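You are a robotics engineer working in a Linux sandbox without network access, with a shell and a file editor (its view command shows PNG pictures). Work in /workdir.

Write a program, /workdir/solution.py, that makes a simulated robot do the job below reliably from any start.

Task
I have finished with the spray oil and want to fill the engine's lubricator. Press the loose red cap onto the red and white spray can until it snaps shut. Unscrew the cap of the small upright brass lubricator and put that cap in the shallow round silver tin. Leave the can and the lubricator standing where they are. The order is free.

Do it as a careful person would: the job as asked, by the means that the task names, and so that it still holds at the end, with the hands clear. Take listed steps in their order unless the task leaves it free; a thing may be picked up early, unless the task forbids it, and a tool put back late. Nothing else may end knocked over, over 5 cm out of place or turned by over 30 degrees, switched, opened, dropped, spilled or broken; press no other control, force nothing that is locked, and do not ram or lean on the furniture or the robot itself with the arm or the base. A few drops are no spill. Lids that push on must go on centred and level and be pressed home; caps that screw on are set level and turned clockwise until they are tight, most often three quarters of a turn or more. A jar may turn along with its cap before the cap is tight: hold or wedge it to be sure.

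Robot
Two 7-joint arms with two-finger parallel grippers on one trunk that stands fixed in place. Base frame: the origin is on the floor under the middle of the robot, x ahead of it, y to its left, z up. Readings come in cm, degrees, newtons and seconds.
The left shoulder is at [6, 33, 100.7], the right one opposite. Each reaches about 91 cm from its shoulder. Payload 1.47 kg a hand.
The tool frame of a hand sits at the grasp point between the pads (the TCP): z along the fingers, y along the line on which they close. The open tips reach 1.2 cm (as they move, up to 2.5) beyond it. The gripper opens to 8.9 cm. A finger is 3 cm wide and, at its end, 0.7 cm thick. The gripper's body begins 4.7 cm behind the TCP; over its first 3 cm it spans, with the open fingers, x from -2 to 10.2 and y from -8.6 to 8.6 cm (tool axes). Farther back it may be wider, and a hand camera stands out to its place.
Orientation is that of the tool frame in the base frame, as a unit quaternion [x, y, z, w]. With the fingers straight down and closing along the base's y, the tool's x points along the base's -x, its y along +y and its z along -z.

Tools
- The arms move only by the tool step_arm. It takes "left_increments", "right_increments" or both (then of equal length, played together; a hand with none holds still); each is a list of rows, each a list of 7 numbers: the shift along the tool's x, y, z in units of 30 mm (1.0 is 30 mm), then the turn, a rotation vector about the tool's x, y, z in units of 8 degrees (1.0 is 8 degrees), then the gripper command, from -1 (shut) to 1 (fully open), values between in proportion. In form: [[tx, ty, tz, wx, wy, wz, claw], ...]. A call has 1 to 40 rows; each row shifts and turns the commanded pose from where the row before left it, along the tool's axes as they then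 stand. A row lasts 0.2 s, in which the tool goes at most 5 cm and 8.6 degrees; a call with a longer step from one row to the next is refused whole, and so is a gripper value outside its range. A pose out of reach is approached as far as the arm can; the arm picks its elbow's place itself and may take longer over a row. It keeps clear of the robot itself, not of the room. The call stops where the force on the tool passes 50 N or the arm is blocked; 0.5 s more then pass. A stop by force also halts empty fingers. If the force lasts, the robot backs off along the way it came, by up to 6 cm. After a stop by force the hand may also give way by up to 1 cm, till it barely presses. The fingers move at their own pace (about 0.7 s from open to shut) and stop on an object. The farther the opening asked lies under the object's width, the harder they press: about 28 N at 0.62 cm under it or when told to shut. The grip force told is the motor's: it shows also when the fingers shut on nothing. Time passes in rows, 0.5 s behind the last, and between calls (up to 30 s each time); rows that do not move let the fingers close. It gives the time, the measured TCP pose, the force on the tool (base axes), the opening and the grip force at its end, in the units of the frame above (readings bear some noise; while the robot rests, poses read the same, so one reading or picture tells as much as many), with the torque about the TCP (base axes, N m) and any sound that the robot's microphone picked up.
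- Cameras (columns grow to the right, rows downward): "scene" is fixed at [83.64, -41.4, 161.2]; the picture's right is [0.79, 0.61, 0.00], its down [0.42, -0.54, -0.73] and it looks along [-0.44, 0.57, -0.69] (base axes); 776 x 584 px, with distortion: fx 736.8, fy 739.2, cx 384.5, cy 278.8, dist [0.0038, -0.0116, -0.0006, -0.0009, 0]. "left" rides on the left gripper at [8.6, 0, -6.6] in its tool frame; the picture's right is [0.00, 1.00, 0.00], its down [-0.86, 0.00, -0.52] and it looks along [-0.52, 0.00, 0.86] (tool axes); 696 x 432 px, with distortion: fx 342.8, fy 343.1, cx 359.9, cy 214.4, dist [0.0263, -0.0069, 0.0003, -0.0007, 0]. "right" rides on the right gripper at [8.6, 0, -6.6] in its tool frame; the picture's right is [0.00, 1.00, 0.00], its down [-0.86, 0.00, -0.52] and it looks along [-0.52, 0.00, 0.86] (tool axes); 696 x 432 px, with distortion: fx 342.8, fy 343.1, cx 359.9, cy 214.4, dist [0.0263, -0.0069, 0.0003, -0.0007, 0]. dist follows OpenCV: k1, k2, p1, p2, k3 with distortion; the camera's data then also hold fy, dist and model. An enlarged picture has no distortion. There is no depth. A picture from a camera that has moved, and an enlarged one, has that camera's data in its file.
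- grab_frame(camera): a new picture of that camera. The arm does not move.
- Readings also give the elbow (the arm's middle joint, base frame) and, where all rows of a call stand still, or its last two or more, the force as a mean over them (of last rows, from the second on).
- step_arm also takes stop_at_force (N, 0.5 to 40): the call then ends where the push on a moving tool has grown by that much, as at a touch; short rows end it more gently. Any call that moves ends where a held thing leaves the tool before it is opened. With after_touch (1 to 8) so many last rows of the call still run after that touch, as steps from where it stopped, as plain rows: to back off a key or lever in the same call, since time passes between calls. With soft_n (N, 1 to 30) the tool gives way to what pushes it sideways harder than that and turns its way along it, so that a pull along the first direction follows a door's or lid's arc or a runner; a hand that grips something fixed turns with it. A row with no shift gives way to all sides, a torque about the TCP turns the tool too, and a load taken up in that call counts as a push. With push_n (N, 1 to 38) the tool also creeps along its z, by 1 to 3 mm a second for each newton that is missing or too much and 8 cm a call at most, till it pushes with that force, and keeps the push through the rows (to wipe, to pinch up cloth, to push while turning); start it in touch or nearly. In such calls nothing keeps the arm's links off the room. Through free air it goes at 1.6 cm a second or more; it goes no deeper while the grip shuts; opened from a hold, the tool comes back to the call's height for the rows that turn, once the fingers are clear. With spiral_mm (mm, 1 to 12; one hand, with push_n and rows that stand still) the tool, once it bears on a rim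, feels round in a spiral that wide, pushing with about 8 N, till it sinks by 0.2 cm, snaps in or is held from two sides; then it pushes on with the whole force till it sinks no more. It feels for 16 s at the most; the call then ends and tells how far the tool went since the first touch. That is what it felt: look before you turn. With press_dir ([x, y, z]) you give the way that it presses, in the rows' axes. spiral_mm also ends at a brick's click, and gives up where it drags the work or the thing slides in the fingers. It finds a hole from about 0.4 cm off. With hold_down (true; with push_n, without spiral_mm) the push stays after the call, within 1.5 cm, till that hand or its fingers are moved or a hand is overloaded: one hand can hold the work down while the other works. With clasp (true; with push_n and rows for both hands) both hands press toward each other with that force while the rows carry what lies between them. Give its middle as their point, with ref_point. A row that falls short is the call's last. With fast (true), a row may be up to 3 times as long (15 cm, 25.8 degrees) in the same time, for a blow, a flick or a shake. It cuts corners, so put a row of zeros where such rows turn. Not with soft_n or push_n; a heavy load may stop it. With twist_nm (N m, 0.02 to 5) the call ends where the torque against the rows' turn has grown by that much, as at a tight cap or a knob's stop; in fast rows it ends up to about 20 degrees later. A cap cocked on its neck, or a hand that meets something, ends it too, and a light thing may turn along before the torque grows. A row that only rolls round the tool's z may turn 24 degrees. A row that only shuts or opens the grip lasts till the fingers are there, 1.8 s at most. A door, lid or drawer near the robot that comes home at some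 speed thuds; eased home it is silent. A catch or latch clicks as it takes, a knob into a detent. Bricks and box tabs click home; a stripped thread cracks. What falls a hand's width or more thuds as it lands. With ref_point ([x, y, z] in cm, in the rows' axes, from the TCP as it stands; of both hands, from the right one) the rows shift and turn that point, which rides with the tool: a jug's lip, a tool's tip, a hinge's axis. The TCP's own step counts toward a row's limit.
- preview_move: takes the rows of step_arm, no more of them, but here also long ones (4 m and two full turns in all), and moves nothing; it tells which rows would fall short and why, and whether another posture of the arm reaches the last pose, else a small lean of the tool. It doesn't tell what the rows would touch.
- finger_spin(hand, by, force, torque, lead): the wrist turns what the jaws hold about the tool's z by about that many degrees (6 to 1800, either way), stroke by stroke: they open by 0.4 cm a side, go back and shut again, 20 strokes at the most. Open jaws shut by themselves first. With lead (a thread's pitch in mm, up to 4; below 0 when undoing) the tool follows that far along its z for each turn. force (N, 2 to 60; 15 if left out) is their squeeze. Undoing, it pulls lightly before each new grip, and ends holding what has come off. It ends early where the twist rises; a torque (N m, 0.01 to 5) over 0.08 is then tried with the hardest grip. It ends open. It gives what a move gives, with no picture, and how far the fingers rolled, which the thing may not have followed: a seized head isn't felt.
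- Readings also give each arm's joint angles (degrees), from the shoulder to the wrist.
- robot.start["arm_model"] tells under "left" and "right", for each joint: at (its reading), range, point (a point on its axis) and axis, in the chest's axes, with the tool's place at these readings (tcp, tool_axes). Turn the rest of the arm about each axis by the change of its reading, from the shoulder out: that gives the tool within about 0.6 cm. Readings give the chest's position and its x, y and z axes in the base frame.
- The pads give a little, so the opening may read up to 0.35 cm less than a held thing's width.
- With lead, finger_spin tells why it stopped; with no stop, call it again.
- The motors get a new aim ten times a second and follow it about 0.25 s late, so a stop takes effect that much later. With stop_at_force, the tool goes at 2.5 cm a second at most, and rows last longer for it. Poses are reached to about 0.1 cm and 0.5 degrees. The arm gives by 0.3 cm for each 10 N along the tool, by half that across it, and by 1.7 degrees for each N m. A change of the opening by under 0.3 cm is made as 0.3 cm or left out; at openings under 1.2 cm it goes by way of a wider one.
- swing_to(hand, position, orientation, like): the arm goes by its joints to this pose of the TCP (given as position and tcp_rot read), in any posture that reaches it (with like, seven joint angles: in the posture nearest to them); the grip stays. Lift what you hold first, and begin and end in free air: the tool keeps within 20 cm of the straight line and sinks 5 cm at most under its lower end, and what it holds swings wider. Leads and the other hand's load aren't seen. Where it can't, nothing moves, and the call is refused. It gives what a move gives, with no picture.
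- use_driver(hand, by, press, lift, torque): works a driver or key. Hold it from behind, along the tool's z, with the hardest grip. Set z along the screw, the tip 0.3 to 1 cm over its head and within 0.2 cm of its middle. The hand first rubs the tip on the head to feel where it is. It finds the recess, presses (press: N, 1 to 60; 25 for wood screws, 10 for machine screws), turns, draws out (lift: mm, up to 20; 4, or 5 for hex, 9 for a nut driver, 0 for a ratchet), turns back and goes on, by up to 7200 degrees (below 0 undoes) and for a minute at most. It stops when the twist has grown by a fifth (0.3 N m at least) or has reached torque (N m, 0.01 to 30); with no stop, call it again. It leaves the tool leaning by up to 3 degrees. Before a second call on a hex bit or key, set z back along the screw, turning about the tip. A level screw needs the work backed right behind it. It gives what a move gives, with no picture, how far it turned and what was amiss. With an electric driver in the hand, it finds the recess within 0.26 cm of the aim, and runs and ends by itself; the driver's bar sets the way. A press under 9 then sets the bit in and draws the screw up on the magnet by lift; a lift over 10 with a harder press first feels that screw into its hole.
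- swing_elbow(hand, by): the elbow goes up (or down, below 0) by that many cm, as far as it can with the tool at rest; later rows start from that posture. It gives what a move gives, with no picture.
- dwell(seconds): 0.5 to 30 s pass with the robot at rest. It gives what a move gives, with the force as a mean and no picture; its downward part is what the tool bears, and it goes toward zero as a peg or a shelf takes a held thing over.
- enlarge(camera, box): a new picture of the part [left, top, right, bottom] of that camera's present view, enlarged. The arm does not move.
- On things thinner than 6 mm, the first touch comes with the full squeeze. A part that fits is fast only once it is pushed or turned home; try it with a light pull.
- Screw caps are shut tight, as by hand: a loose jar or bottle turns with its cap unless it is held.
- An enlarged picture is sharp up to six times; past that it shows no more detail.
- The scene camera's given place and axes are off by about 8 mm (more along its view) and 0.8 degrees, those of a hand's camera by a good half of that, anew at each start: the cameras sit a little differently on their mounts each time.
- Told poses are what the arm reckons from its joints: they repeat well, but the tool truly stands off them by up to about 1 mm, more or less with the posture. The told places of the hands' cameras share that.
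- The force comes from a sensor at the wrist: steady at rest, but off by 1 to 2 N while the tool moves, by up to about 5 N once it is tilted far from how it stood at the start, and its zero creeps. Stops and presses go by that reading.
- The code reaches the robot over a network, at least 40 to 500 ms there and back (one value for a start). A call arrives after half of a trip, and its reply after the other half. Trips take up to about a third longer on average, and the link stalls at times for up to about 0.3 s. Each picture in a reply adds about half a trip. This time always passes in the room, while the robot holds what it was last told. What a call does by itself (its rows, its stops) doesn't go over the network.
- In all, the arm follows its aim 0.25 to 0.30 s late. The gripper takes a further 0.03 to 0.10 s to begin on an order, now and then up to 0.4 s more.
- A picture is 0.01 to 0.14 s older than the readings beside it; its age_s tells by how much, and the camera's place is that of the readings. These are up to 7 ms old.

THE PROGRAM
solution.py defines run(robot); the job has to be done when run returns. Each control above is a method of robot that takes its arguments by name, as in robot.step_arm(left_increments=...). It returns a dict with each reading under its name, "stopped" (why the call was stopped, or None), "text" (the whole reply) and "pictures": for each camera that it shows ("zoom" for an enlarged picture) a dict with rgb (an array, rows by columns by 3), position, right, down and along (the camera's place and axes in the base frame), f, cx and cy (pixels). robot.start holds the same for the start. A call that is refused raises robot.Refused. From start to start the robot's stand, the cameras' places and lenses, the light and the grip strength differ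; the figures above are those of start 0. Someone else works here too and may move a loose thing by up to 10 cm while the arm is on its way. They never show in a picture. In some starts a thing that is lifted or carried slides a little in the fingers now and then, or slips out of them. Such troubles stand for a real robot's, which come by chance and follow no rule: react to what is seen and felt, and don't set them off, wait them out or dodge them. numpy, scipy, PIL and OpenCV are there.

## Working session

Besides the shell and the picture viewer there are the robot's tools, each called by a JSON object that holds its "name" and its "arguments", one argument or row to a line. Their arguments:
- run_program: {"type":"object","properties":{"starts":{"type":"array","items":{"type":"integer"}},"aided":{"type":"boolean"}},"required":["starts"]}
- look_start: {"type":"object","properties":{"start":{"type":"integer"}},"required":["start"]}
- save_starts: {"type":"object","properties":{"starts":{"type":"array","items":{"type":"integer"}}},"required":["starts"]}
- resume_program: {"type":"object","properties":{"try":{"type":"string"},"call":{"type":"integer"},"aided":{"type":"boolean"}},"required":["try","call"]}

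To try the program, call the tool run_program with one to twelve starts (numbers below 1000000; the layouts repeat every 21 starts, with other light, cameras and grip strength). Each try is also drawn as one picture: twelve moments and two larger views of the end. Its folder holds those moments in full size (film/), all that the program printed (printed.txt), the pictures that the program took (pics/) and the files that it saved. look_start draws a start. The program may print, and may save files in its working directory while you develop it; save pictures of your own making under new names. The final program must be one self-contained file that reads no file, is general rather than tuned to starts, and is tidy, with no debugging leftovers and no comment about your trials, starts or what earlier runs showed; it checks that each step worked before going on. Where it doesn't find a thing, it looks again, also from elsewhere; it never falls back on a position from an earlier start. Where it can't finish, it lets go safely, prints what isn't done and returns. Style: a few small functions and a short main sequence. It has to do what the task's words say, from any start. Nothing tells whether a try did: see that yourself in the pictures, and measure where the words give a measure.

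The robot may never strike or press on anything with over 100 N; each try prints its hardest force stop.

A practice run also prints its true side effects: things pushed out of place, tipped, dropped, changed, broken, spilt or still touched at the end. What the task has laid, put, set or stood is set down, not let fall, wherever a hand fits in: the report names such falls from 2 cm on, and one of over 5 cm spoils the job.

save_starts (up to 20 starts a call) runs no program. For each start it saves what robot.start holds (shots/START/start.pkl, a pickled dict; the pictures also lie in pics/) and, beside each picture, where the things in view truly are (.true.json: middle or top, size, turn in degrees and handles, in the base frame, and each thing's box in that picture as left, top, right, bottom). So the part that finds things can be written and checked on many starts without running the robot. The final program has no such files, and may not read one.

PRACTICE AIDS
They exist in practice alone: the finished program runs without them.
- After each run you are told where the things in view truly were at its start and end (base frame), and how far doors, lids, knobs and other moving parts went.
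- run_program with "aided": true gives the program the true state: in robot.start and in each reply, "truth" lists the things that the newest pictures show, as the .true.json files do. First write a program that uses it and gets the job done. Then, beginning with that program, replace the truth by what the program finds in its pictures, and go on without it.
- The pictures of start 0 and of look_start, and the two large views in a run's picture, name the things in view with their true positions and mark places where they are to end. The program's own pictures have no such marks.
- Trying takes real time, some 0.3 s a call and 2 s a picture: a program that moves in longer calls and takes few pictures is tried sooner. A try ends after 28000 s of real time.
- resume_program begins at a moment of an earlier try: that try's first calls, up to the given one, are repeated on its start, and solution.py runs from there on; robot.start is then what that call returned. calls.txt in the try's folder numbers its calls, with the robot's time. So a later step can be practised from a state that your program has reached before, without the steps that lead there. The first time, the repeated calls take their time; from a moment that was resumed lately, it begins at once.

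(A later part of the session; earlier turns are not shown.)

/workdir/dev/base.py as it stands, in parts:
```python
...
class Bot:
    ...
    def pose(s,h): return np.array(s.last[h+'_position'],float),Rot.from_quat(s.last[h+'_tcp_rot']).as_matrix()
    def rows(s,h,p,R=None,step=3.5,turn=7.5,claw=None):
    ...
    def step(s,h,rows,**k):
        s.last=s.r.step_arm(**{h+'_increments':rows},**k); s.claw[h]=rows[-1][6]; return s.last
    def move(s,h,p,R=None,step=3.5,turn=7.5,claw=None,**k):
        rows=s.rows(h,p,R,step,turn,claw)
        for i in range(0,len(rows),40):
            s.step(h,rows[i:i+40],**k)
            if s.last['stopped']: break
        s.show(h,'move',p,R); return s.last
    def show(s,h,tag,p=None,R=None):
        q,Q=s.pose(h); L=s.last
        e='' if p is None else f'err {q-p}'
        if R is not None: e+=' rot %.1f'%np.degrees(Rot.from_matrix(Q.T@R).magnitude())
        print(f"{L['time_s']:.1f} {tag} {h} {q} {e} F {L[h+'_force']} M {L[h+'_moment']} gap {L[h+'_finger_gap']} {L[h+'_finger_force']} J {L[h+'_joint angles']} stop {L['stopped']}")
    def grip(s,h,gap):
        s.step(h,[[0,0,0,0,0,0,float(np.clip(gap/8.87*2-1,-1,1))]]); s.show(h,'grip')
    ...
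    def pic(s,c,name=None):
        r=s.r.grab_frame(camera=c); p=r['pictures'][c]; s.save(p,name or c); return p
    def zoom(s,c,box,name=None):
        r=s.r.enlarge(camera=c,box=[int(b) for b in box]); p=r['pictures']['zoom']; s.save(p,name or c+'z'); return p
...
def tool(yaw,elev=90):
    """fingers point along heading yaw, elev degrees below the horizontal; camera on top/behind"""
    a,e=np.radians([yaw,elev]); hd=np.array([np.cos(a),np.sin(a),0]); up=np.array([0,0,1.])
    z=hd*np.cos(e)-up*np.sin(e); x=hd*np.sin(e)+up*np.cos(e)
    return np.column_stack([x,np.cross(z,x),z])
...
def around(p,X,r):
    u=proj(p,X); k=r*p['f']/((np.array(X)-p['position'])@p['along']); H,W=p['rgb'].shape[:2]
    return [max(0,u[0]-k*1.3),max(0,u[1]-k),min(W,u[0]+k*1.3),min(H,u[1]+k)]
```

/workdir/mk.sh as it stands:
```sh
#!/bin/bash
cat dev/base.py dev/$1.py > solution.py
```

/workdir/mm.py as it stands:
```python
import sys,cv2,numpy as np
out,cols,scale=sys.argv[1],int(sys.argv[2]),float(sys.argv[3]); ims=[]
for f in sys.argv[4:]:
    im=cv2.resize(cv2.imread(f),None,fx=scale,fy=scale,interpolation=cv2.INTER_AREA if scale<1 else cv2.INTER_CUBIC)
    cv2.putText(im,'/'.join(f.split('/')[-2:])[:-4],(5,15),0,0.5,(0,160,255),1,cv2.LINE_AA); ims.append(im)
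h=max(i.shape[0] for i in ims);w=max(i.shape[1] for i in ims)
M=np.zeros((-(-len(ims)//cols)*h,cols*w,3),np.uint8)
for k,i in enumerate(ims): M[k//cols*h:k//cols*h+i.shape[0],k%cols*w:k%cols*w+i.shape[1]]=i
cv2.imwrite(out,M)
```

View /workdir/m.png

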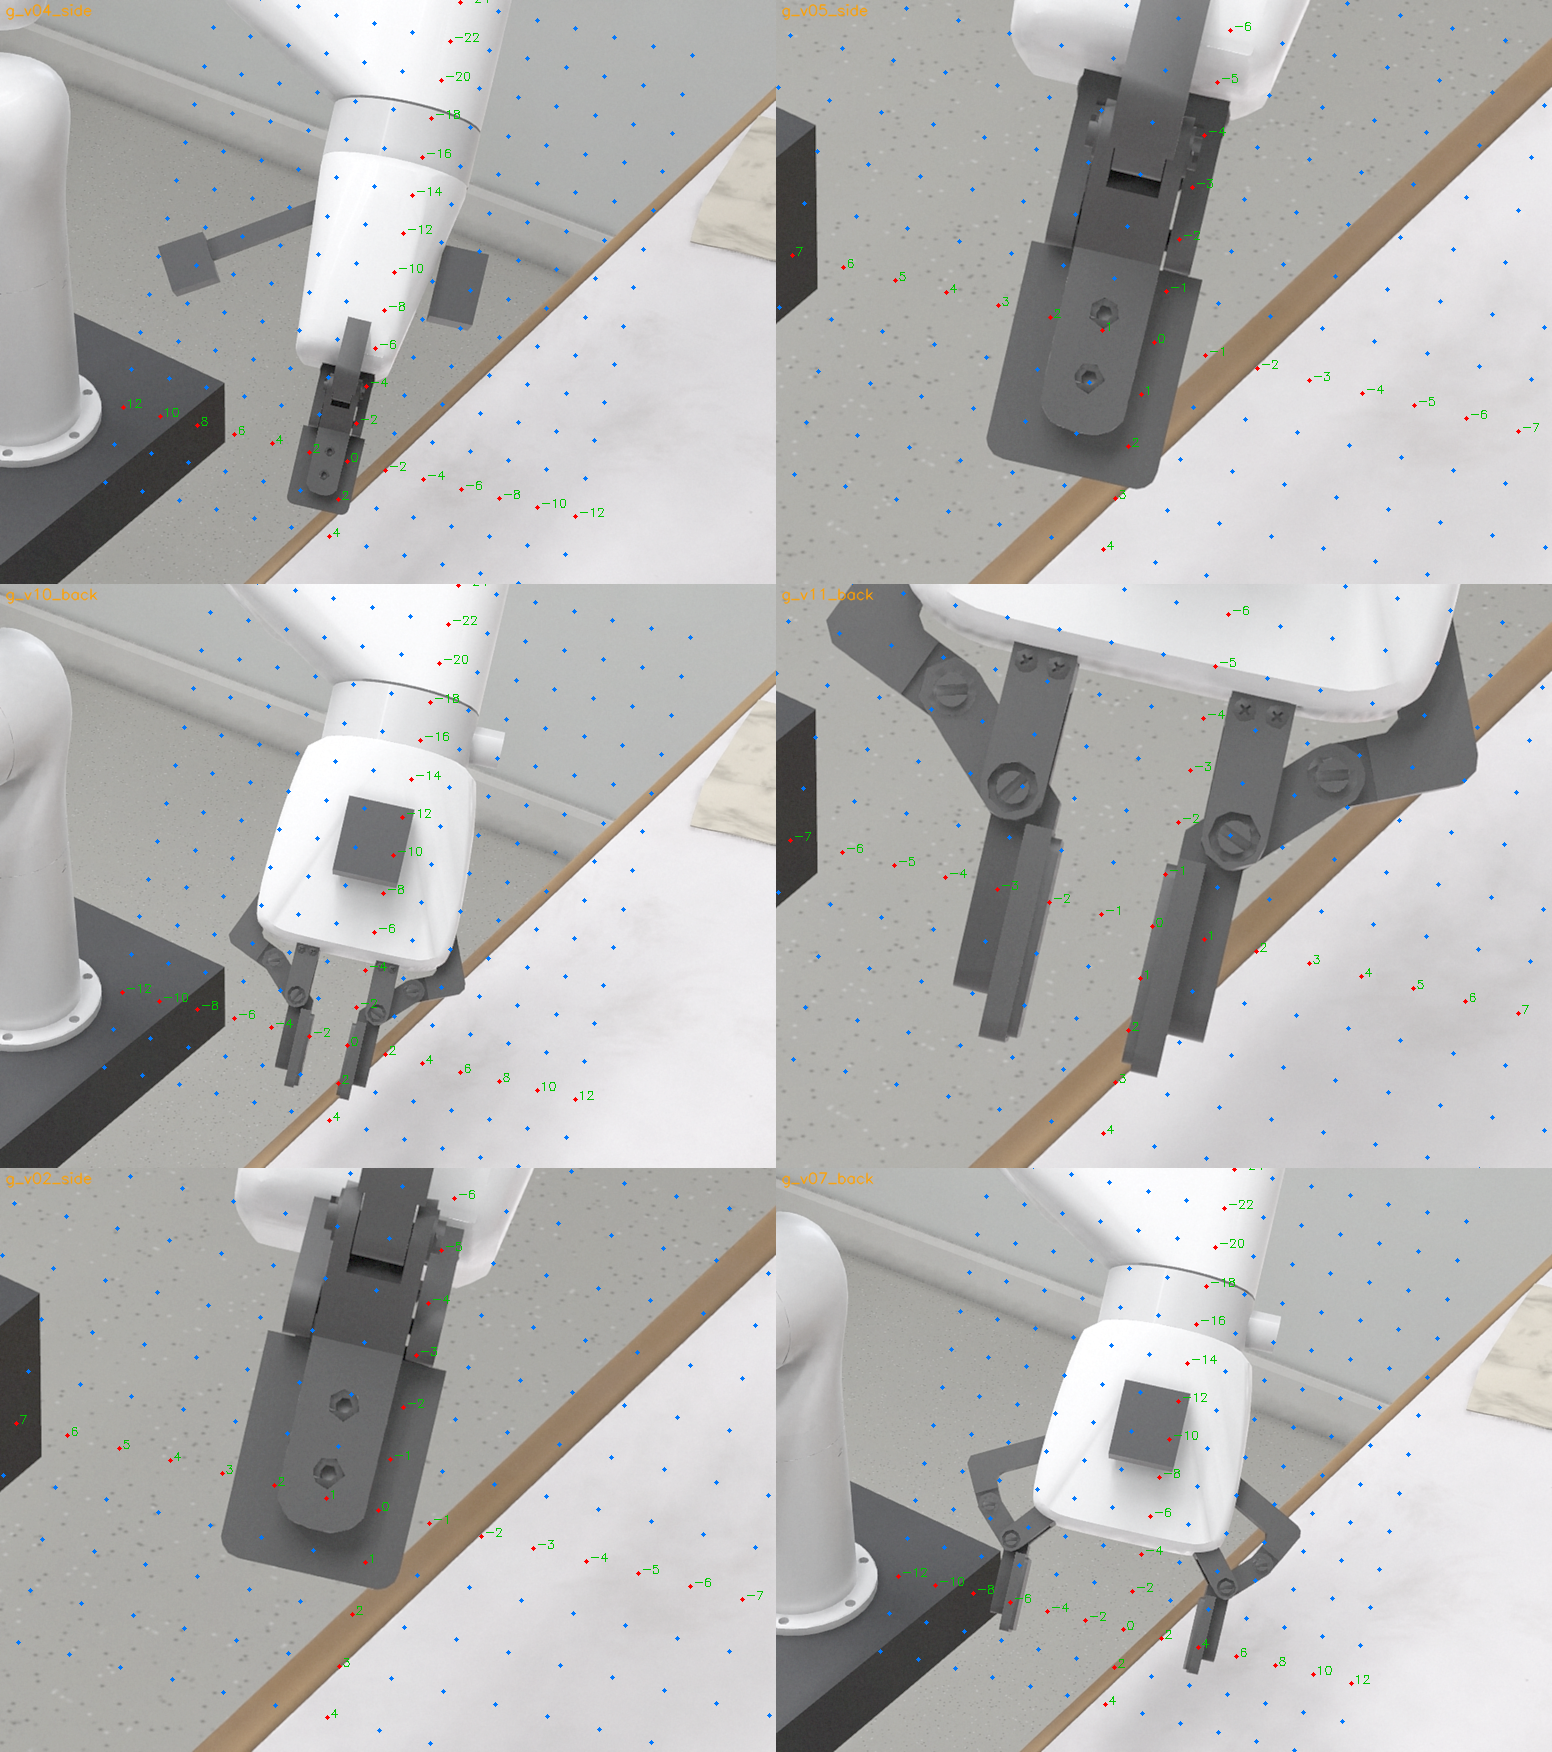

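```bash
cd /workdir; cat > dev/e3.py <<'E'
def truth(b,*names):
    r=b.r.grab_frame(camera='scene')
    for t in r['truth']:
        if any(n in t['name'] for n in names): print('   ',t)
def run(robot):
    b=Bot(robot); sc=robot.start['pictures']['scene']
    h='right'
    R=tool(180)
    b.move(h,[59,-17,108],R)
    b.move(h,[59,-17,91.5],R)
    b.grip(h,0)
    print(b.last['text'])
    b.pic(h)
    b.move(h,[59,-17,109],R)
    b.move(h,[57.5,-5,109],R)
    b.pic(h); truth(b,'lid','can')
    b.move(h,[57.5,-5,100],R,step=0.5,stop_at_force=5); print(b.last['text'][-400:])
    truth(b,'lid','can')
    b.zoom('scene',around(sc,[57.5,-5,102],7),'can')
    for k in range(8):
        p,_=b.pose(h)
        b.move(h,p-[0,0,0.2],R,step=0.5,stop_at_force=25); print({k:v for k,v in b.last.items() if not k.startswith(('left','right','chest','text','truth'))})
        if b.last[h+'_force'][2]>32: break
    truth(b,'lid','can')
    b.grip(h,8.87)
    b.move(h,[57.5,-5,112],R)
    b.pic(h)
    b.move(h,[45,-20,120],R)
    b.zoom('scene',around(sc,[57.5,-5,102],7),'can')
    h='left'; R=tool(90)
    b.move(h,[57.5,15,105],R,claw=0)
    b.move(h,[57.5,15,94.05],R)
    b.last=robot.finger_spin(hand=h,by=-60,force=30,lead=-1); print(b.last['text'])
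    truth(b,'lubri')
    b.zoom('scene',around(sc,[57.5,15,91],4),'lub')
E
./mk.sh e3
```

```text
(no output)
```

{"name": "run_program", "arguments": {
  "starts": [0],
  "aided": true
}}

```text
start 0: the program ran to its end; ended at 35 s after 30 calls; force stops 0; side effects: none; picture: runs/006_start0/film.png
truly, at the start (base frame, cm): penetrating oil can middle [57.5, -5.0, 96.1], turned -90.0 degrees; brass lubricator middle [57.5, 14.4, 89.7], turned -90.0 degrees; lid middle [59.0, -17.0, 90.3], turned -90.0 degrees; lubricator cap middle [57.5, 15.0, 91.8], turned -90.0 degrees
truly, at the end (base frame, cm): penetrating oil can middle [57.5, -5.1, 96.1], turned -90.0 degrees; brass lubricator middle [57.5, 14.4, 89.7], turned -90.0 degrees; lubricator cap middle [57.5, 15.0, 91.8], turned -90.0 degrees; lid middle [57.5, -5.1, 103.3], turned -90.0 degrees; nut tin middle [69.5, 21.0, 88.8], turned -90.0 degrees; connecting rod middle [71.5, 1.5, 89.0], turned -119.0 degrees; strap cap middle [76.0, 7.0, 89.7], turned -119.0 degrees; big end nut middle [73.5, 0.3, 90.0], turned -119.0 degrees; crankshaft middle [75.0, 3.5, 89.9], turned -119.0 degrees; big end cap middle [74.4, -0.1, 89.3], turned -119.0 degrees; eccentric rod middle [78.9, 5.4, 89.7], turned -119.0 degrees; second connecting rod middle [75.3, 31.1, 89.0], turned -76.0 degrees; second big end cap middle [74.5, 34.3, 88.8], turned -76.0 degrees; odd bearing cap middle [82.0, 4.9, 88.5], turned -122.0 degrees; red parts tray middle [77.0, 35.0, 90.5], turned -90.0 degrees; bare eccentric middle [80.5, 29.0, 89.0], turned -40.0 degrees
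5.03 104.42] err [ 0.01 -0.03  0.18] rot 0.4 F [-3.2, -0.4, 20.2] M [-0.01, 0.13, 0.0] gap 6.6 28.1 J [55.9, 26.4, -38.3, 74.8, 16.2, 83.8, -161.1] stop None
{'stopped': None, 'time_s': 21.3, 'pictures': {}}
    {'name': 'penetrating oil can', 'centre': [57.5, -5.1, 96.1], 'size': [6.6, 6.6, 16.2], 'yaw': -90.0, 'tilt': 0, 'foot_top_z': [88.0, 104.2]}
    {'name': 'lid', 'centre': [57.5, -5.1, 103.3], 'size': [6.6, 6.6, 4.6], 'yaw': -90.0, 'tilt': 0, 'foot_top_z': [101.0, 105.6]}
22.8 grip right [ 57.63  -5.08 104.41]  F [-0.2, 0.0, 0.1] M [0.0, -0.03, 0.0] gap 8.87 0.1 J [55.7, 26.2, -37.9, 74.9, 15.9, 83.7, -161.0] stop None
24.2 move right [ 57.48  -4.94 110.57] err [-0.02  0.06 -1.43] rot 1.0 F [-0.4, -0.2, 0.2] M [0.02, -0.06, 0.0] gap 8.87 0.0 J [49.3, 30.8, -35.7, 56.5, 17.6, 98.2, -160.2] stop None
26.6 move right [ 44.89 -19.94 120.  ] err [-0.11  0.06  0.  ] rot 0.4 F [0.2, -0.3, 0.4] M [0.02, 0.03, 0.0] gap 8.87 0.2 J [63.2, -10.2, -38.1, 86.4, -6.3, 101.5, -155.4] stop None
30.5 move left [ 50.57  14.11 110.44] err [-6.93 -0.89  5.44] rot 22.8 F [-0.1, 0.1, 0.0] M [0.01, -0.01, 0.01] gap 4.49 0.0 J [161.5, -83.1, -39.4, 84.8, -85.6, 141.0, -175.4] stop None
32.1 move left [ 50.63  14.03 110.19] err [-6.87 -0.97 16.14] rot 22.8 F [0.3, -0.3, 0.4] M [0.05, 0.05, 0.01] gap 4.49 0.2 J [163.6, -85.1, -37.0, 85.0, -88.5, 143.4, -175.3] stop None
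time_s: 34.5
left_position: [50.62, 14.06, 110.11]
left_tcp_rot: [0.553, 0.833, 0.001, -0.002]
left_force: [-0.1, -0.2, 0.3]
left_mean force: [-0.06, -0.2, 0.26]
left_moment: [0.03, -0.02, 0.0]
left_finger_gap: 0.0
left_finger_force: 20.6
left_joint angles: [163.5, -85.2, -37.1, 85.1, -88.4, 143.3, -175.3]
left_elbow: [34.6, 38.21, 107.29]
right_position: [44.94, -19.9, 119.98]
right_tcp_rot: [0.003, 1.0, 0.0, 0.0]
right_force: [-0.1, 0.2, 0.1]
right_mean force: [-0.11, 0.18, 0.05]
right_moment: [-0.03, -0.01, 0.0]
right_finger_gap: 8.87
right_finger_force: 0.0
right_joint angles: [63.2, -10.0, -38.1, 86.3, -6.3, 101.5, -155.5]
right_elbow: [8.38, -35.4, 130.32]
chest position: [0.0, -0.0, 100.7]
chest axes: [[1.0, 0.0, 0.0], [0.0, 1.0, 0.0], [0.0, 0.0, 1.0]]
fingers rolled: 0.0
strokes: 0
stopped: the jaws are shut, and hold nothing
    {'name': 'brass lubricator', 'centre': [57.5, 14.4, 89.7], 'size': [3.3, 2.2, 3.4], 'yaw': -90.0, 'tilt': 0, 'foot_top_z': [88.0, 91.4]}
    {'name': 'lubricator cap', 'centre': [57.5, 15.0, 91.8], 'size': [2.0, 2.0, 1.1], 'yaw': -90.0, 'tilt': 0, 'foot_top_z': [91.2, 92.3]}
```

```bash
cd /workdir; grep -v '^left_\|^right_\|^chest' runs/006_start0/printed.txt | cut -c1-220 | head -40;  python3 mm.py m.png 3 0.8 runs/006_start0/v0[1-5]*.png
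```

```text
3.1 move right [ 58.96 -16.93 108.09] err [-0.04  0.07  0.09] rot 0.3 F [-0.3, 0.1, -0.1] M [-0.01, -0.04, 0.0] gap 8.87 0.1 J [51.0, 20.3, -44.2, 77.9, 14.2, 87.3, -172.3] stop None
5.5 move right [ 59.13 -17.1   91.46] err [ 0.13 -0.1  -0.04] rot 0.4 F [-0.2, -0.2, -0.2] M [0.03, -0.02, 0.0] gap 8.87 0.0 J [51.8, 23.9, -40.8, 101.0, 17.3, 61.8, -174.6] stop None
7.3 grip right [ 59.09 -17.1   91.56]  F [-0.6, -0.1, 2.6] M [-0.05, 0.01, 0.0] gap 5.95 24.3 J [51.9, 23.6, -40.8, 101.2, 17.1, 61.6, -174.5] stop None
time_s: 7.3
right joints allow a turn about the tool's z of: [360.0, 0.0]
9.9 move right [ 59.   -16.96 108.87] err [ 0.    0.04 -0.13] rot 0.5 F [-0.2, 0.1, -0.4] M [-0.02, -0.03, 0.0] gap 5.95 25.1 J [48.8, 20.6, -42.1, 75.6, 13.7, 89.2, -172.0] stop None
11.4 move right [ 57.6   -5.03 108.94] err [ 0.1  -0.03 -0.06] rot 0.3 F [-0.2, -0.3, -0.1] M [0.04, -0.03, 0.0] gap 5.95 24.6 J [54.2, 28.6, -39.7, 64.3, 17.7, 92.5, -161.1] stop None
    {'name': 'penetrating oil can', 'centre': [57.5, -5.0, 96.1], 'size': [6.6, 6.6, 16.2], 'yaw': -90.0, 'tilt': 0, 'foot_top_z': [88.0, 104.1]}
    {'name': 'lid', 'centre': [57.5, -5.1, 107.6], 'size': [6.6, 6.6, 4.6], 'yaw': -90.0, 'tilt': 0, 'foot_top_z': [105.3, 109.9]}
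14.4 move right [ 57.52  -5.01 104.58] err [ 0.02 -0.01  4.58] rot 0.3 F [0.0, -0.1, 0.8] M [0.02, 0.02, 0.0] gap 6.6 27.9 J [56.3, 26.4, -38.7, 74.6, 16.2, 84.1, -161.0] stop stopped in row 11 (right hand): the force on
26.4, -38.7, 74.6, 16.2, 84.1, -161.0]
right joints allow a turn about the tool's z of: [360.0, -20.0]
stopped in row 11 (right hand): the force on the tool changed by as much as was asked; the commanded pose now lies on the row's line, as far along as the tool got
    {'name': 'penetrating oil can', 'centre': [57.4, -5.1, 96.1], 'size': [6.6, 6.6, 16.2], 'yaw': -90.0, 'tilt': 0, 'foot_top_z': [88.0, 104.1]}
    {'name': 'lid', 'centre': [57.4, -5.1, 103.4], 'size': [6.6, 6.6, 4.6], 'yaw': -90.0, 'tilt': 0, 'foot_top_z': [101.1, 105.7]}
15.5 move right [ 57.55  -5.02 104.57] err [ 0.03 -0.01  0.19] rot 0.3 F [-0.1, 0.2, 3.0] M [-0.06, -0.06, 0.0] gap 6.6 27.9 J [55.6, 27.0, -38.5, 73.7, 16.7, 85.0, -161.2] stop None
{'stopped': None, 'time_s': 15.5, 'pictures': {}}
16.3 move right [ 57.52  -5.02 104.57] err [-0.03  0.    0.2 ] rot 0.4 F [0.3, 0.7, 5.5] M [-0.01, 0.03, 0.0] gap 6.6 28.2 J [56.2, 26.5, -38.6, 74.5, 16.1, 84.2, -160.9] stop None
{'stopped': None, 'time_s': 16.3, 'pictures': {}}
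17.1 move right [ 57.57  -5.02 104.56] err [0.05 0.   0.19] rot 0.5 F [-0.8, 0.0, 8.6] M [-0.1, 0.03, 0.0] gap 6.6 27.4 J [55.7, 26.9, -38.5, 73.8, 16.6, 84.8, -160.7] stop None
{'stopped': None, 'time_s': 17.1, 'pictures': {}}
18.0 move right [ 57.59  -5.02 104.54] err [0.02 0.   0.18] rot 0.1 F [-0.6, 0.6, 11.0] M [-0.06, 0.03, 0.0] gap 6.6 28.0 J [55.7, 26.9, -38.3, 73.9, 16.5, 84.7, -161.1] stop None
{'stopped': None, 'time_s': 18.0, 'pictures': {}}
18.8 move right [ 57.56  -5.01 104.45] err [-0.03  0.01  0.11] rot 0.0 F [-1.6, 0.4, 12.9] M [-0.18, 0.02, 0.0] gap 6.6 28.2 J [55.7, 26.9, -38.3, 74.1, 16.4, 84.5, -161.1] stop None
{'stopped': None, 'time_s': 18.8, 'heard': 'snap', 'pictures': {}}
19.6 move right [ 57.56  -5.   104.44] err [0.   0.01 0.19] rot 0.1 F [-1.6, -0.2, 15.3] M [-0.13, 0.12, -0.01] gap 6.6 28.1 J [55.7, 26.8, -38.3, 74.1, 16.3, 84.5, -161.1] stop None
{'stopped': None, 'time_s': 19.6, 'pictures': {}}
20.4 move right [ 57.56  -5.   104.44] err [0.  0.  0.2] rot 0.3 F [-2.5, -0.3, 18.1] M [-0.11, 0.14, -0.02] gap 6.6 28.0 J [55.8, 26.7, -38.2, 74.4, 16.2, 84.2, -161.0] stop None
{'stopped': None, 'time_s': 20.4, 'pictures': {}}
21.3 move right [ 57.57  -5.03 104.42] err [ 0.01 -0.03  0.18] rot 0.4 F [-3.2, -0.4, 20.2] M [-0.01, 0.13, 0.0] gap 6.6 28.1 J [55.9, 26.4, -38.3, 74.8, 16.2, 83.8, -161.1] stop None
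{'stopped': None, 'time_s': 21.3, 'pictures': {}}
    {'name': 'penetrating oil can', 'centre': [57.5, -5.1, 96.1], 'size': [6.6, 6.6, 16.2], 'yaw': -90.0, 'tilt': 0, 'foot_top_z': [88.0, 104.2]}
    {'name': 'lid', 'centre': [57.5, -5.1, 103.3], 'size': [6.6, 6.6, 4.6], 'yaw': -90.0, 'tilt': 0, 'foot_top_z': [101.0, 105.6]}
22.8 grip right [ 57.63  -5.08 104.41]  F [-0.2, 0.0, 0.1] M [0.0, -0.03, 0.0] gap 8.87 0.1 J [55.7, 26.2, -37.9, 74.9, 15.9, 83.7, -161.0] stop None
24.2 move right [ 57.48  -4.94 110.57] err [-0.02  0.06 -1.43] rot 1.0 F [-0.4, -0.2, 0.2] M [0.02, -0.06, 0.0] gap 8.87 0.0 J [49.3, 30.8, -35.7, 56.5, 17.6, 98.2, -160.2] stop None
26.6 move right [ 44.89 -19.94 120.  ] err [-0.11  0.06  0.  ] rot 0.4 F [0.2, -0.3, 0.4] M [0.02, 0.03, 0.0] gap 8.87 0.2 J [63.2, -10.2, -38.1, 86.4, -6.3, 101.5, -155.4] stop None
30.5 move left [ 50.57  14.11 110.44] err [-6.93 -0.89  5.44] rot 22.8 F [-0.1, 0.1, 0.0] M [0.01, -0.01, 0.01] gap 4.49 0.0 J [161.5, -83.1, -39.4, 84.8, -85.6, 141.0, -175.4] stop None
32.1 move left [ 50.63  14.03 110.19] err [-6.87 -0.97 16.14] rot 22.8 F [0.3, -0.3, 0.4] M [0.05, 0.05, 0.01] gap 4.49 0.2 J [163.6, -85.1, -37.0, 85.0, -88.5, 143.4, -175.3] stop None
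time_s: 34.5
fingers rolled: 0.0
```

View /workdir/m.png

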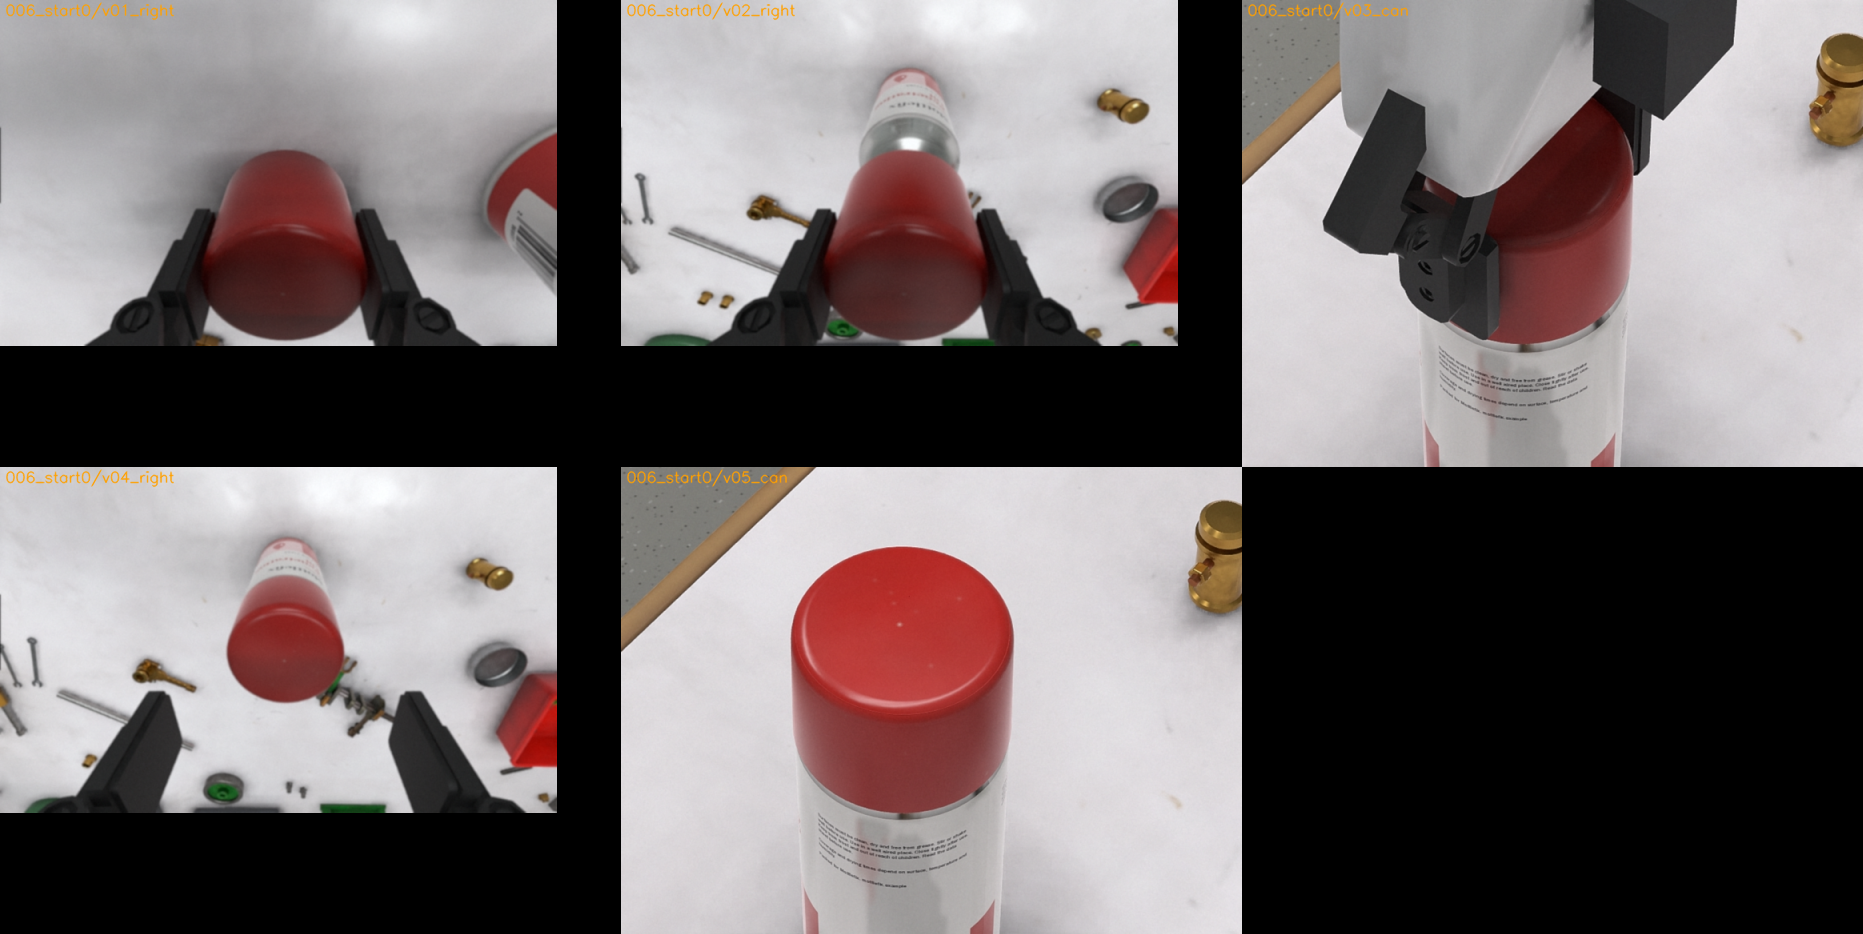

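```bash
cd /workdir; cat >> dev/base.py <<'E'
def truth(b,*names,cam='scene'):
    r=b.r.grab_frame(camera=cam)
    for t in r['truth']:
        if any(n in t['name'] for n in names): print('   ',{k:v for k,v in t.items() if k not in('size','box')})
def extra(L): return {k:v for k,v in L.items() if not k.startswith(('left_','right_','chest','text','truth','pictures'))}
E
cat > dev/e4.py <<'E'
def run(robot):
    b=Bot(robot); sc=robot.start['pictures']['scene']
    h='left'; R=tool(270)
    b.move(h,[57.5,15,105],R,claw=0)
    b.move(h,[57.5,15,94.05],R)
    b.move(h,[57.5,15,94.05],R)
    b.grip(h,0)
    b.pic(h)
    b.zoom('scene',around(sc,[57.5,15,91],4),'lub')
    truth(b,'lubri',cam=h)
    b.step(h,[[0,0,0,0,0,-0.5,-1]]*4); b.show(h,'turn')
    truth(b,'lubri',cam=h)
    b.step(h,[[0,0,0,0,0,0.5,-1]]*4); b.show(h,'turn')
    truth(b,'lubri',cam=h)
    b.last=robot.finger_spin(hand=h,by=-20,force=30,lead=-1); print(extra(b.last)); b.show(h,'spin')
    truth(b,'lubri',cam=h)
    b.zoom('scene',around(sc,[57.5,15,91],4),'lub')
E
./mk.sh e4
```

```text
(no output)
```

{"name": "run_program", "arguments": {
  "starts": [0],
  "aided": true
}}

```text
start 0: the program ran to its end; ended at 15 s after 14 calls; force stops 0; side effects: none; picture: runs/007_start0/film.png
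truly, at the start (base frame, cm): penetrating oil can middle [57.5, -5.0, 96.1], turned -90.0 degrees; brass lubricator middle [57.5, 14.4, 89.7], turned -90.0 degrees; lid middle [59.0, -17.0, 90.3], turned -90.0 degrees; lubricator cap middle [57.5, 15.0, 91.8], turned -90.0 degrees
truly, at the end (base frame, cm): penetrating oil can middle [57.5, -5.0, 96.1], turned -90.0 degrees; brass lubricator middle [57.7, 14.5, 89.7], turned -70.0 degrees; lubricator cap middle [57.5, 15.0, 91.8], turned -70.0 degrees; nut tin middle [69.5, 21.0, 88.8], turned -90.0 degrees; strap cap middle [76.0, 7.0, 89.7], turned -119.0 degrees; connecting rod middle [71.5, 1.5, 89.0], turned -119.0 degrees; crankshaft middle [75.0, 3.5, 89.9], turned -119.0 degrees; big end nut middle [73.5, 0.3, 90.0], turned -119.0 degrees; eccentric rod middle [78.9, 5.4, 89.7], turned -119.0 degrees; big end cap middle [74.4, -0.1, 89.3], turned -119.0 degrees; second connecting rod middle [75.3, 31.1, 89.0], turned -76.0 degrees; second big end cap middle [74.5, 34.3, 88.8], turned -76.0 degrees; odd bearing cap middle [82.0, 4.9, 88.5], turned -122.0 degrees; bare eccentric middle [80.5, 29.0, 89.0], turned -40.0 degrees; red parts tray middle [77.0, 35.0, 90.5], turned -90.0 degrees; astern eccentric rod middle [78.5, 36.7, 89.2], turned -16.0 degrees
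3.1 move left [ 57.49  14.98 105.  ] err [-0.01 -0.02  0.  ] rot 0.0 F [-0.3, -0.1, -0.3] M [-0.01, -0.05, 0.0] gap 4.39 0.0 J [36.3, 14.1, -20.0, 86.5, 4.9, 80.2, -73.9] stop None
4.6 move left [57.52 14.97 94.11] err [ 0.02 -0.03  0.06] rot 0.1 F [0.2, -0.1, 0.3] M [0.01, 0.02, 0.0] gap 4.39 0.0 J [35.5, 16.4, -18.3, 101.5, 5.8, 63.0, -74.7] stop None
5.4 move left [57.48 14.96 94.07] err [-0.02 -0.04  0.02] rot 0.1 F [0.1, 0.1, 0.3] M [0.0, 0.01, 0.0] gap 4.39 0.1 J [35.6, 16.3, -18.3, 101.6, 5.8, 62.9, -74.7] stop None
6.7 grip left [57.48 14.97 94.07]  F [0.3, 0.2, 0.3] M [0.0, 0.02, 0.0] gap 2.01 28.2 J [35.6, 16.3, -18.3, 101.6, 5.8, 62.9, -74.7] stop None
    {'name': 'brass lubricator', 'centre': [57.5, 14.4, 89.7], 'yaw': -90.0, 'tilt': 0, 'foot_top_z': [88.0, 91.4]}
    {'name': 'lubricator cap', 'centre': [57.5, 15.0, 91.8], 'yaw': -90.0, 'tilt': 0, 'foot_top_z': [91.2, 92.3]}
8.4 turn left [57.48 14.99 94.05]  F [-0.3, -0.2, 0.1] M [0.0, 0.0, 0.01] gap 2.01 27.7 J [39.7, 16.7, -23.0, 101.6, 7.4, 63.0, -59.9] stop None
    {'name': 'brass lubricator', 'centre': [57.6, 14.5, 89.7], 'yaw': -74.0, 'tilt': 0, 'foot_top_z': [88.0, 91.4]}
    {'name': 'lubricator cap', 'centre': [57.5, 15.0, 91.8], 'yaw': -74.0, 'tilt': 0, 'foot_top_z': [91.2, 92.3]}
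9.9 turn left [57.53 15.03 94.04]  F [-0.4, 0.1, 0.1] M [0.03, -0.03, 0.0] gap 2.01 27.9 J [37.5, 16.6, -20.6, 101.5, 6.6, 63.0, -75.1] stop None
    {'name': 'brass lubricator', 'centre': [57.5, 14.5, 89.7], 'yaw': -90.0, 'tilt': 0, 'foot_top_z': [88.0, 91.4]}
    {'name': 'lubricator cap', 'centre': [57.5, 15.0, 91.8], 'yaw': -90.0, 'tilt': 0, 'foot_top_z': [91.2, 92.3]}
{'stopped': None, 'time_s': 15.1, 'fingers rolled': -20.0, 'strokes': 1}
15.1 spin left [57.53 14.99 94.03]  F [-0.2, -0.3, 0.0] M [0.05, -0.03, 0.01] gap 3.09 0.1 J [36.0, 16.4, -18.8, 101.5, 6.0, 63.0, -54.8] stop None
    {'name': 'brass lubricator', 'centre': [57.7, 14.5, 89.7], 'yaw': -70.0, 'tilt': 0, 'foot_top_z': [88.0, 91.4]}
    {'name': 'lubricator cap', 'centre': [57.5, 15.0, 91.8], 'yaw': -70.0, 'tilt': 0, 'foot_top_z': [91.2, 92.3]}
```

```bash
cd /workdir; cat >> dev/base.py <<'E'
def Rz(a): return Rot.from_euler('z',a,degrees=True).as_matrix()
def turn_rows(R,deg,claw,rise=0,per=5):
    n=int(np.ceil(abs(deg)/per)); up=R.T@[0,0,1.]
    return [[*map(float,up*rise/n/3),*map(float,up*deg/n/8),claw]]*n
E
cat > dev/e5.py <<'E'
def run(robot):
    b=Bot(robot); sc=robot.start['pictures']['scene']
    A=np.array([57.5,15,88.]); H=60; hd=np.array([np.cos(np.radians(H)),np.sin(np.radians(H)),0]); UP=np.array([0,0,1.])
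    C=np.array([1.55,0,2.5])
    b.move('left',[52,25,115],tool(290),claw=-0.1)
    b.move('left',[58,25,112],tool(H-30,110))
    RL=tool(H,25); PL=A+hd*0.5+UP*3.1-RL@C
    b.move('right',[42,-8,120],tool(100,70),claw=0)
    b.move('right',PL-hd*5+UP*18,RL)
    b.move('right',PL-hd*5+UP*2,RL,stop_at_force=8)
    b.pic('right'); b.pic('scene')
    b.move('right',PL-hd*2,RL,stop_at_force=5)
    b.move('right',PL,RL,stop_at_force=5)
    b.pic('right')
    b.grip('right',0)
    b.pic('right');b.zoom('scene',around(sc,[57.5,15,91],5),'lub')
    truth(b,'lubri',cam='right')
    RU=tool(H-30,120); PU=A+UP*3.45+Rz(-30)@hd*0.2-RU@C
    r=robot.preview_move(left_increments=b.rows('left',PU+UP*3,RU)); print(r['text'])
    b.move('left',PU+UP*3,RU,stop_at_force=8)
    b.pic('scene')
    b.move('left',PU,RU,stop_at_force=4)
    b.pic('left');b.pic('right');b.zoom('scene',around(sc,[57.5,15,91],5),'lub')
    b.grip('left',0)
    truth(b,'lubri',cam='right')
    for k in range(6):
        p,R=b.pose('left')
        b.step('left',turn_rows(R,10,-1),ref_point=list(map(float,R.T@(A+UP*3.8-p))))
        b.show('left','turn'); b.show('right','   '); print(extra(b.last))
        truth(b,'lubri',cam='right')
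    b.pic('left');b.pic('right');b.pic('scene')
E
./mk.sh e5
```

```text
(no output)
```

{"name": "run_program", "arguments": {
  "starts": [0],
  "aided": true
}}

```text
start 0: the program ran to its end; ended at 43 s after 38 calls; force stops 0; side effects: brass oiler is still touched; brass oiler/cap is still touched; picture: runs/008_start0/film.png
truly, at the start (base frame, cm): penetrating oil can middle [57.5, -5.0, 96.1], turned -90.0 degrees; brass lubricator middle [57.5, 14.4, 89.7], turned -90.0 degrees; lid middle [59.0, -17.0, 90.3], turned -90.0 degrees; lubricator cap middle [57.5, 15.0, 91.8], turned -90.0 degrees
truly, at the end (base frame, cm): penetrating oil can middle [57.5, -5.0, 96.1], turned -90.0 degrees; brass lubricator middle [57.4, 14.6, 89.7], turned -98.0 degrees; lubricator cap middle [57.5, 15.1, 91.8], turned -37.0 degrees; nut tin middle [69.5, 21.0, 88.8], turned -90.0 degrees; connecting rod middle [71.5, 1.5, 89.0], turned -119.0 degrees; strap cap middle [76.0, 7.0, 89.7], turned -119.0 degrees; crankshaft middle [75.0, 3.5, 89.9], turned -119.0 degrees; big end nut middle [73.5, 0.3, 90.0], turned -119.0 degrees; big end cap middle [74.4, -0.1, 89.3], turned -119.0 degrees; eccentric rod middle [78.9, 5.4, 89.7], turned -119.0 degrees; second connecting rod middle [75.3, 31.1, 89.0], turned -76.0 degrees; second big end cap middle [74.5, 34.3, 88.8], turned -76.0 degrees; odd bearing cap middle [82.0, 4.9, 88.5], turned -122.0 degrees; bare eccentric middle [80.5, 29.0, 89.0], turned -40.0 degrees; red parts tray middle [77.0, 35.0, 90.5], turned -90.0 degrees; lid middle [59.0, -17.0, 90.3], turned -90.0 degrees
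5.09 94.53]  F [3.3, -2.8, 2.1] M [-0.03, 0.06, -0.01] gap 2.01 27.8 J [34.1, 27.9, -33.9, 89.8, 41.5, 85.7, 50.9] stop None
39.5     right [56.19 12.97 90.78]  F [-1.8, 2.1, 0.3] M [-0.14, -0.17, 0.1] gap 2.11 27.8 J [64.9, 28.5, -27.7, 109.2, 132.4, 31.9, -134.1] stop None
{'stopped': None, 'time_s': 39.5, "left joints allow a turn about the tool's z of": [230.0, -130.0]}
    {'name': 'brass lubricator', 'centre': [57.4, 14.6, 89.7], 'yaw': -98.0, 'tilt': 2, 'foot_top_z': [88.0, 91.5]}
    {'name': 'lubricator cap', 'centre': [57.6, 15.1, 91.8], 'yaw': -67.0, 'tilt': 2, 'foot_top_z': [91.2, 92.4]}
40.6 turn left [57.6  15.08 94.53]  F [3.1, -2.8, 2.4] M [-0.06, 0.04, 0.0] gap 2.01 28.2 J [36.6, 23.8, -35.3, 96.4, 43.3, 78.9, 58.0] stop None
40.6     right [56.2  12.96 90.78]  F [-1.8, 2.2, 0.4] M [-0.15, -0.17, 0.08] gap 2.11 27.5 J [64.9, 28.5, -27.7, 109.2, 132.3, 31.9, -134.0] stop None
{'stopped': None, 'time_s': 40.6, "left joints allow a turn about the tool's z of": [240.0, -120.0]}
    {'name': 'brass lubricator', 'centre': [57.4, 14.6, 89.7], 'yaw': -98.0, 'tilt': 2, 'foot_top_z': [88.0, 91.5]}
    {'name': 'lubricator cap', 'centre': [57.6, 15.1, 91.8], 'yaw': -57.0, 'tilt': 2, 'foot_top_z': [91.2, 92.4]}
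41.9 turn left [57.58 15.09 94.54]  F [1.6, -2.2, 3.3] M [-0.07, 0.11, -0.01] gap 2.01 28.0 J [39.5, 19.8, -36.6, 102.5, 44.4, 71.9, 65.8] stop None
41.9     right [56.15 12.95 90.78]  F [-1.4, 2.9, 0.2] M [-0.12, -0.12, 0.06] gap 2.11 27.9 J [64.9, 28.5, -27.7, 109.2, 132.2, 32.0, -133.9] stop None
{'stopped': None, 'time_s': 41.9, "left joints allow a turn about the tool's z of": [240.0, -110.0]}
    {'name': 'brass lubricator', 'centre': [57.4, 14.6, 89.7], 'yaw': -98.0, 'tilt': 3, 'foot_top_z': [88.0, 91.5]}
    {'name': 'lubricator cap', 'centre': [57.6, 15.1, 91.8], 'yaw': -47.0, 'tilt': 2, 'foot_top_z': [91.2, 92.4]}
43.0 turn left [57.55 15.11 94.54]  F [3.2, -2.6, 2.1] M [-0.03, 0.04, -0.02] gap 2.01 27.8 J [42.5, 15.5, -37.6, 108.8, 45.3, 63.6, 73.5] stop None
43.0     right [56.14 12.96 90.78]  F [-2.2, 2.2, 0.1] M [-0.11, -0.17, 0.08] gap 2.11 27.3 J [64.9, 28.5, -27.7, 109.2, 132.4, 32.0, -134.1] stop None
{'stopped': None, 'time_s': 43.0, "left joints allow a turn about the tool's z of": [250.0, -110.0]}
    {'name': 'brass lubricator', 'centre': [57.4, 14.6, 89.7], 'yaw': -98.0, 'tilt': 2, 'foot_top_z': [88.0, 91.5]}
    {'name': 'lubricator cap', 'centre': [57.5, 15.1, 91.8], 'yaw': -37.0, 'tilt': 2, 'foot_top_z': [91.3, 92.4]}
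```

```bash
cd /workdir; head -28 runs/008_start0/printed.txt | cut -c1-250;  python3 mm.py m.png 3 0.8 runs/008_start0/v0[1356789]*.png runs/008_start0/v1[02]*.png
```

```text
3.6 move left [ 52.07  25.02 115.13] err [0.07 0.02 0.13] rot 0.3 F [0.0, 0.2, 0.3] M [-0.03, -0.01, 0.0] gap 4.01 0.0 J [30.6, 0.6, -21.0, 85.8, 0.3, 93.8, -60.2] stop None
7.1 move left [ 57.98  24.96 112.01] err [-0.02 -0.04  0.01] rot 0.3 F [-0.1, 0.0, 0.1] M [0.0, -0.01, 0.01] gap 4.01 0.1 J [16.4, 34.6, -28.3, 44.7, 26.5, 121.0, 30.3] stop None
10.1 move right [ 42.06  -8.03 119.99] err [ 0.06 -0.03 -0.01] rot 0.2 F [-0.1, 0.3, 0.0] M [-0.04, -0.02, -0.02] gap 4.49 0.0 J [55.5, -10.4, -27.1, 92.0, 14.2, 90.9, -70.6] stop None
12.4 move right [ 53.8    8.59 108.74] err [ 0.01  0.02 -0.01] rot 0.2 F [-0.1, 0.1, 0.0] M [-0.01, -0.01, -0.03] gap 4.49 0.1 J [64.3, 2.8, -23.9, 115.1, 95.2, 18.1, -102.8] stop None
19.5 move right [53.86  8.52 92.83] err [ 0.07 -0.05  0.08] rot 0.2 F [0.1, 0.3, 0.1] M [-0.04, 0.0, -0.02] gap 4.49 0.1 J [65.5, 18.4, -29.4, 119.5, 130.3, 32.3, -136.2] stop None
21.8 move right [55.29 11.24 90.66] err [ 0.    0.07 -0.09] rot 0.4 F [0.0, -0.3, 0.0] M [0.01, -0.01, 0.0] gap 4.49 0.1 J [64.7, 25.8, -28.2, 113.5, 132.4, 33.9, -135.5] stop None
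23.2 move right [56.21 12.88 90.76] err [-0.08 -0.02  0.01] rot 0.5 F [0.0, 0.1, 0.1] M [-0.02, -0.01, -0.02] gap 4.49 0.0 J [64.8, 28.5, -27.7, 109.3, 132.4, 32.0, -133.7] stop None
24.5 grip right [56.28 12.85 90.81]  F [0.0, -0.2, 0.0] M [0.04, -0.04, -0.01] gap 2.18 28.2 J [64.8, 28.5, -27.7, 109.2, 132.3, 32.0, -133.7] stop None
    {'name': 'brass lubricator', 'centre': [57.6, 14.5, 89.7], 'yaw': -97.0, 'tilt': 2, 'foot_top_z': [87.9, 91.5]}
    {'name': 'lubricator cap', 'centre': [57.7, 15.0, 91.8], 'yaw': -97.0, 'tilt': 2, 'foot_top_z': [91.2, 92.4]}
every row is in reach
32.7 move left [57.58 15.04 97.3 ] err [-0.01 -0.01 -0.09] rot 0.3 F [0.0, 0.3, 0.2] M [-0.03, -0.01, 0.03] gap 4.01 0.1 J [27.4, 37.8, -27.7, 66.7, 32.6, 104.6, 32.2] stop None
34.6 move left [57.56 15.09 94.47] err [-0.03  0.04  0.08] rot 0.4 F [0.2, 0.1, 0.3] M [0.01, 0.01, 0.0] gap 4.01 0.0 J [27.7, 38.8, -27.2, 69.8, 32.6, 101.5, 31.0] stop None
36.1 grip left [57.56 15.06 94.52]  F [1.7, -1.8, 2.1] M [-0.05, -0.03, 0.01] gap 2.01 27.9 J [27.7, 38.7, -27.2, 69.9, 32.7, 101.4, 30.9] stop None
    {'name': 'brass lubricator', 'centre': [57.5, 14.6, 89.7], 'yaw': -97.0, 'tilt': 2, 'foot_top_z': [87.9, 91.5]}
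    {'name': 'lubricator cap', 'centre': [57.6, 15.1, 91.8], 'yaw': -97.0, 'tilt': 2, 'foot_top_z': [91.2, 92.4]}
37.3 turn left [57.62 15.01 94.51]  F [2.8, -2.3, 2.3] M [-0.04, 0.04, -0.01] gap 2.01 28.1 J [28.8, 35.2, -28.6, 76.3, 35.6, 96.5, 37.8] stop None
37.3     right [56.24 12.92 90.79]  F [-1.3, 2.0, 0.3] M [-0.13, -0.18, 0.1] gap 2.18 28.4 J [64.9, 28.6, -27.7, 109.2, 132.3, 32.0, -134.0] stop None
{'stopped': None, 'time_s': 37.3, "left joints allow a turn about the tool's z of": [220.0, -150.0]}
    {'name': 'brass lubricator', 'centre': [57.5, 14.6, 89.7], 'yaw': -97.0, 'tilt': 2, 'foot_top_z': [87.9, 91.5]}
    {'name': 'lubricator cap', 'centre': [57.6, 15.1, 91.8], 'yaw': -87.0, 'tilt': 2, 'foot_top_z': [91.2, 92.4]}
38.4 turn left [57.62 15.02 94.51]  F [1.7, -1.8, 3.1] M [-0.03, 0.03, 0.01] gap 2.01 27.5 J [31.9, 32.1, -32.3, 82.5, 39.2, 92.0, 44.2] stop None
38.4     right [56.22 12.94 90.78]  F [-1.1, 2.2, 0.1] M [-0.09, -0.13, 0.09] gap 2.11 28.0 J [64.9, 28.6, -27.7, 109.2, 132.3, 32.0, -134.0] stop None
{'stopped': None, 'time_s': 38.4, "left joints allow a turn about the tool's z of": [230.0, -140.0]}
    {'name': 'brass lubricator', 'centre': [57.5, 14.6, 89.7], 'yaw': -98.0, 'tilt': 3, 'foot_top_z': [87.9, 91.5]}
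    {'name': 'lubricator cap', 'centre': [57.6, 15.1, 91.8], 'yaw': -77.0, 'tilt': 2, 'foot_top_z': [91.2, 92.4]}
39.5 turn left [57.6  15.09 94.53]  F [3.3, -2.8, 2.1] M [-0.03, 0.06, -0.01] gap 2.01 27.8 J [34.1, 27.9, -33.9, 89.8, 41.5, 85.7, 50.9] stop None
39.5     right [56.19 12.97 90.78]  F [-1.8, 2.1, 0.3] M [-0.14, -0.17, 0.1] gap 2.11 27.8 J [64.9, 28.5, -27.7, 109.2, 132.4, 31.9, -134.1] stop None
```

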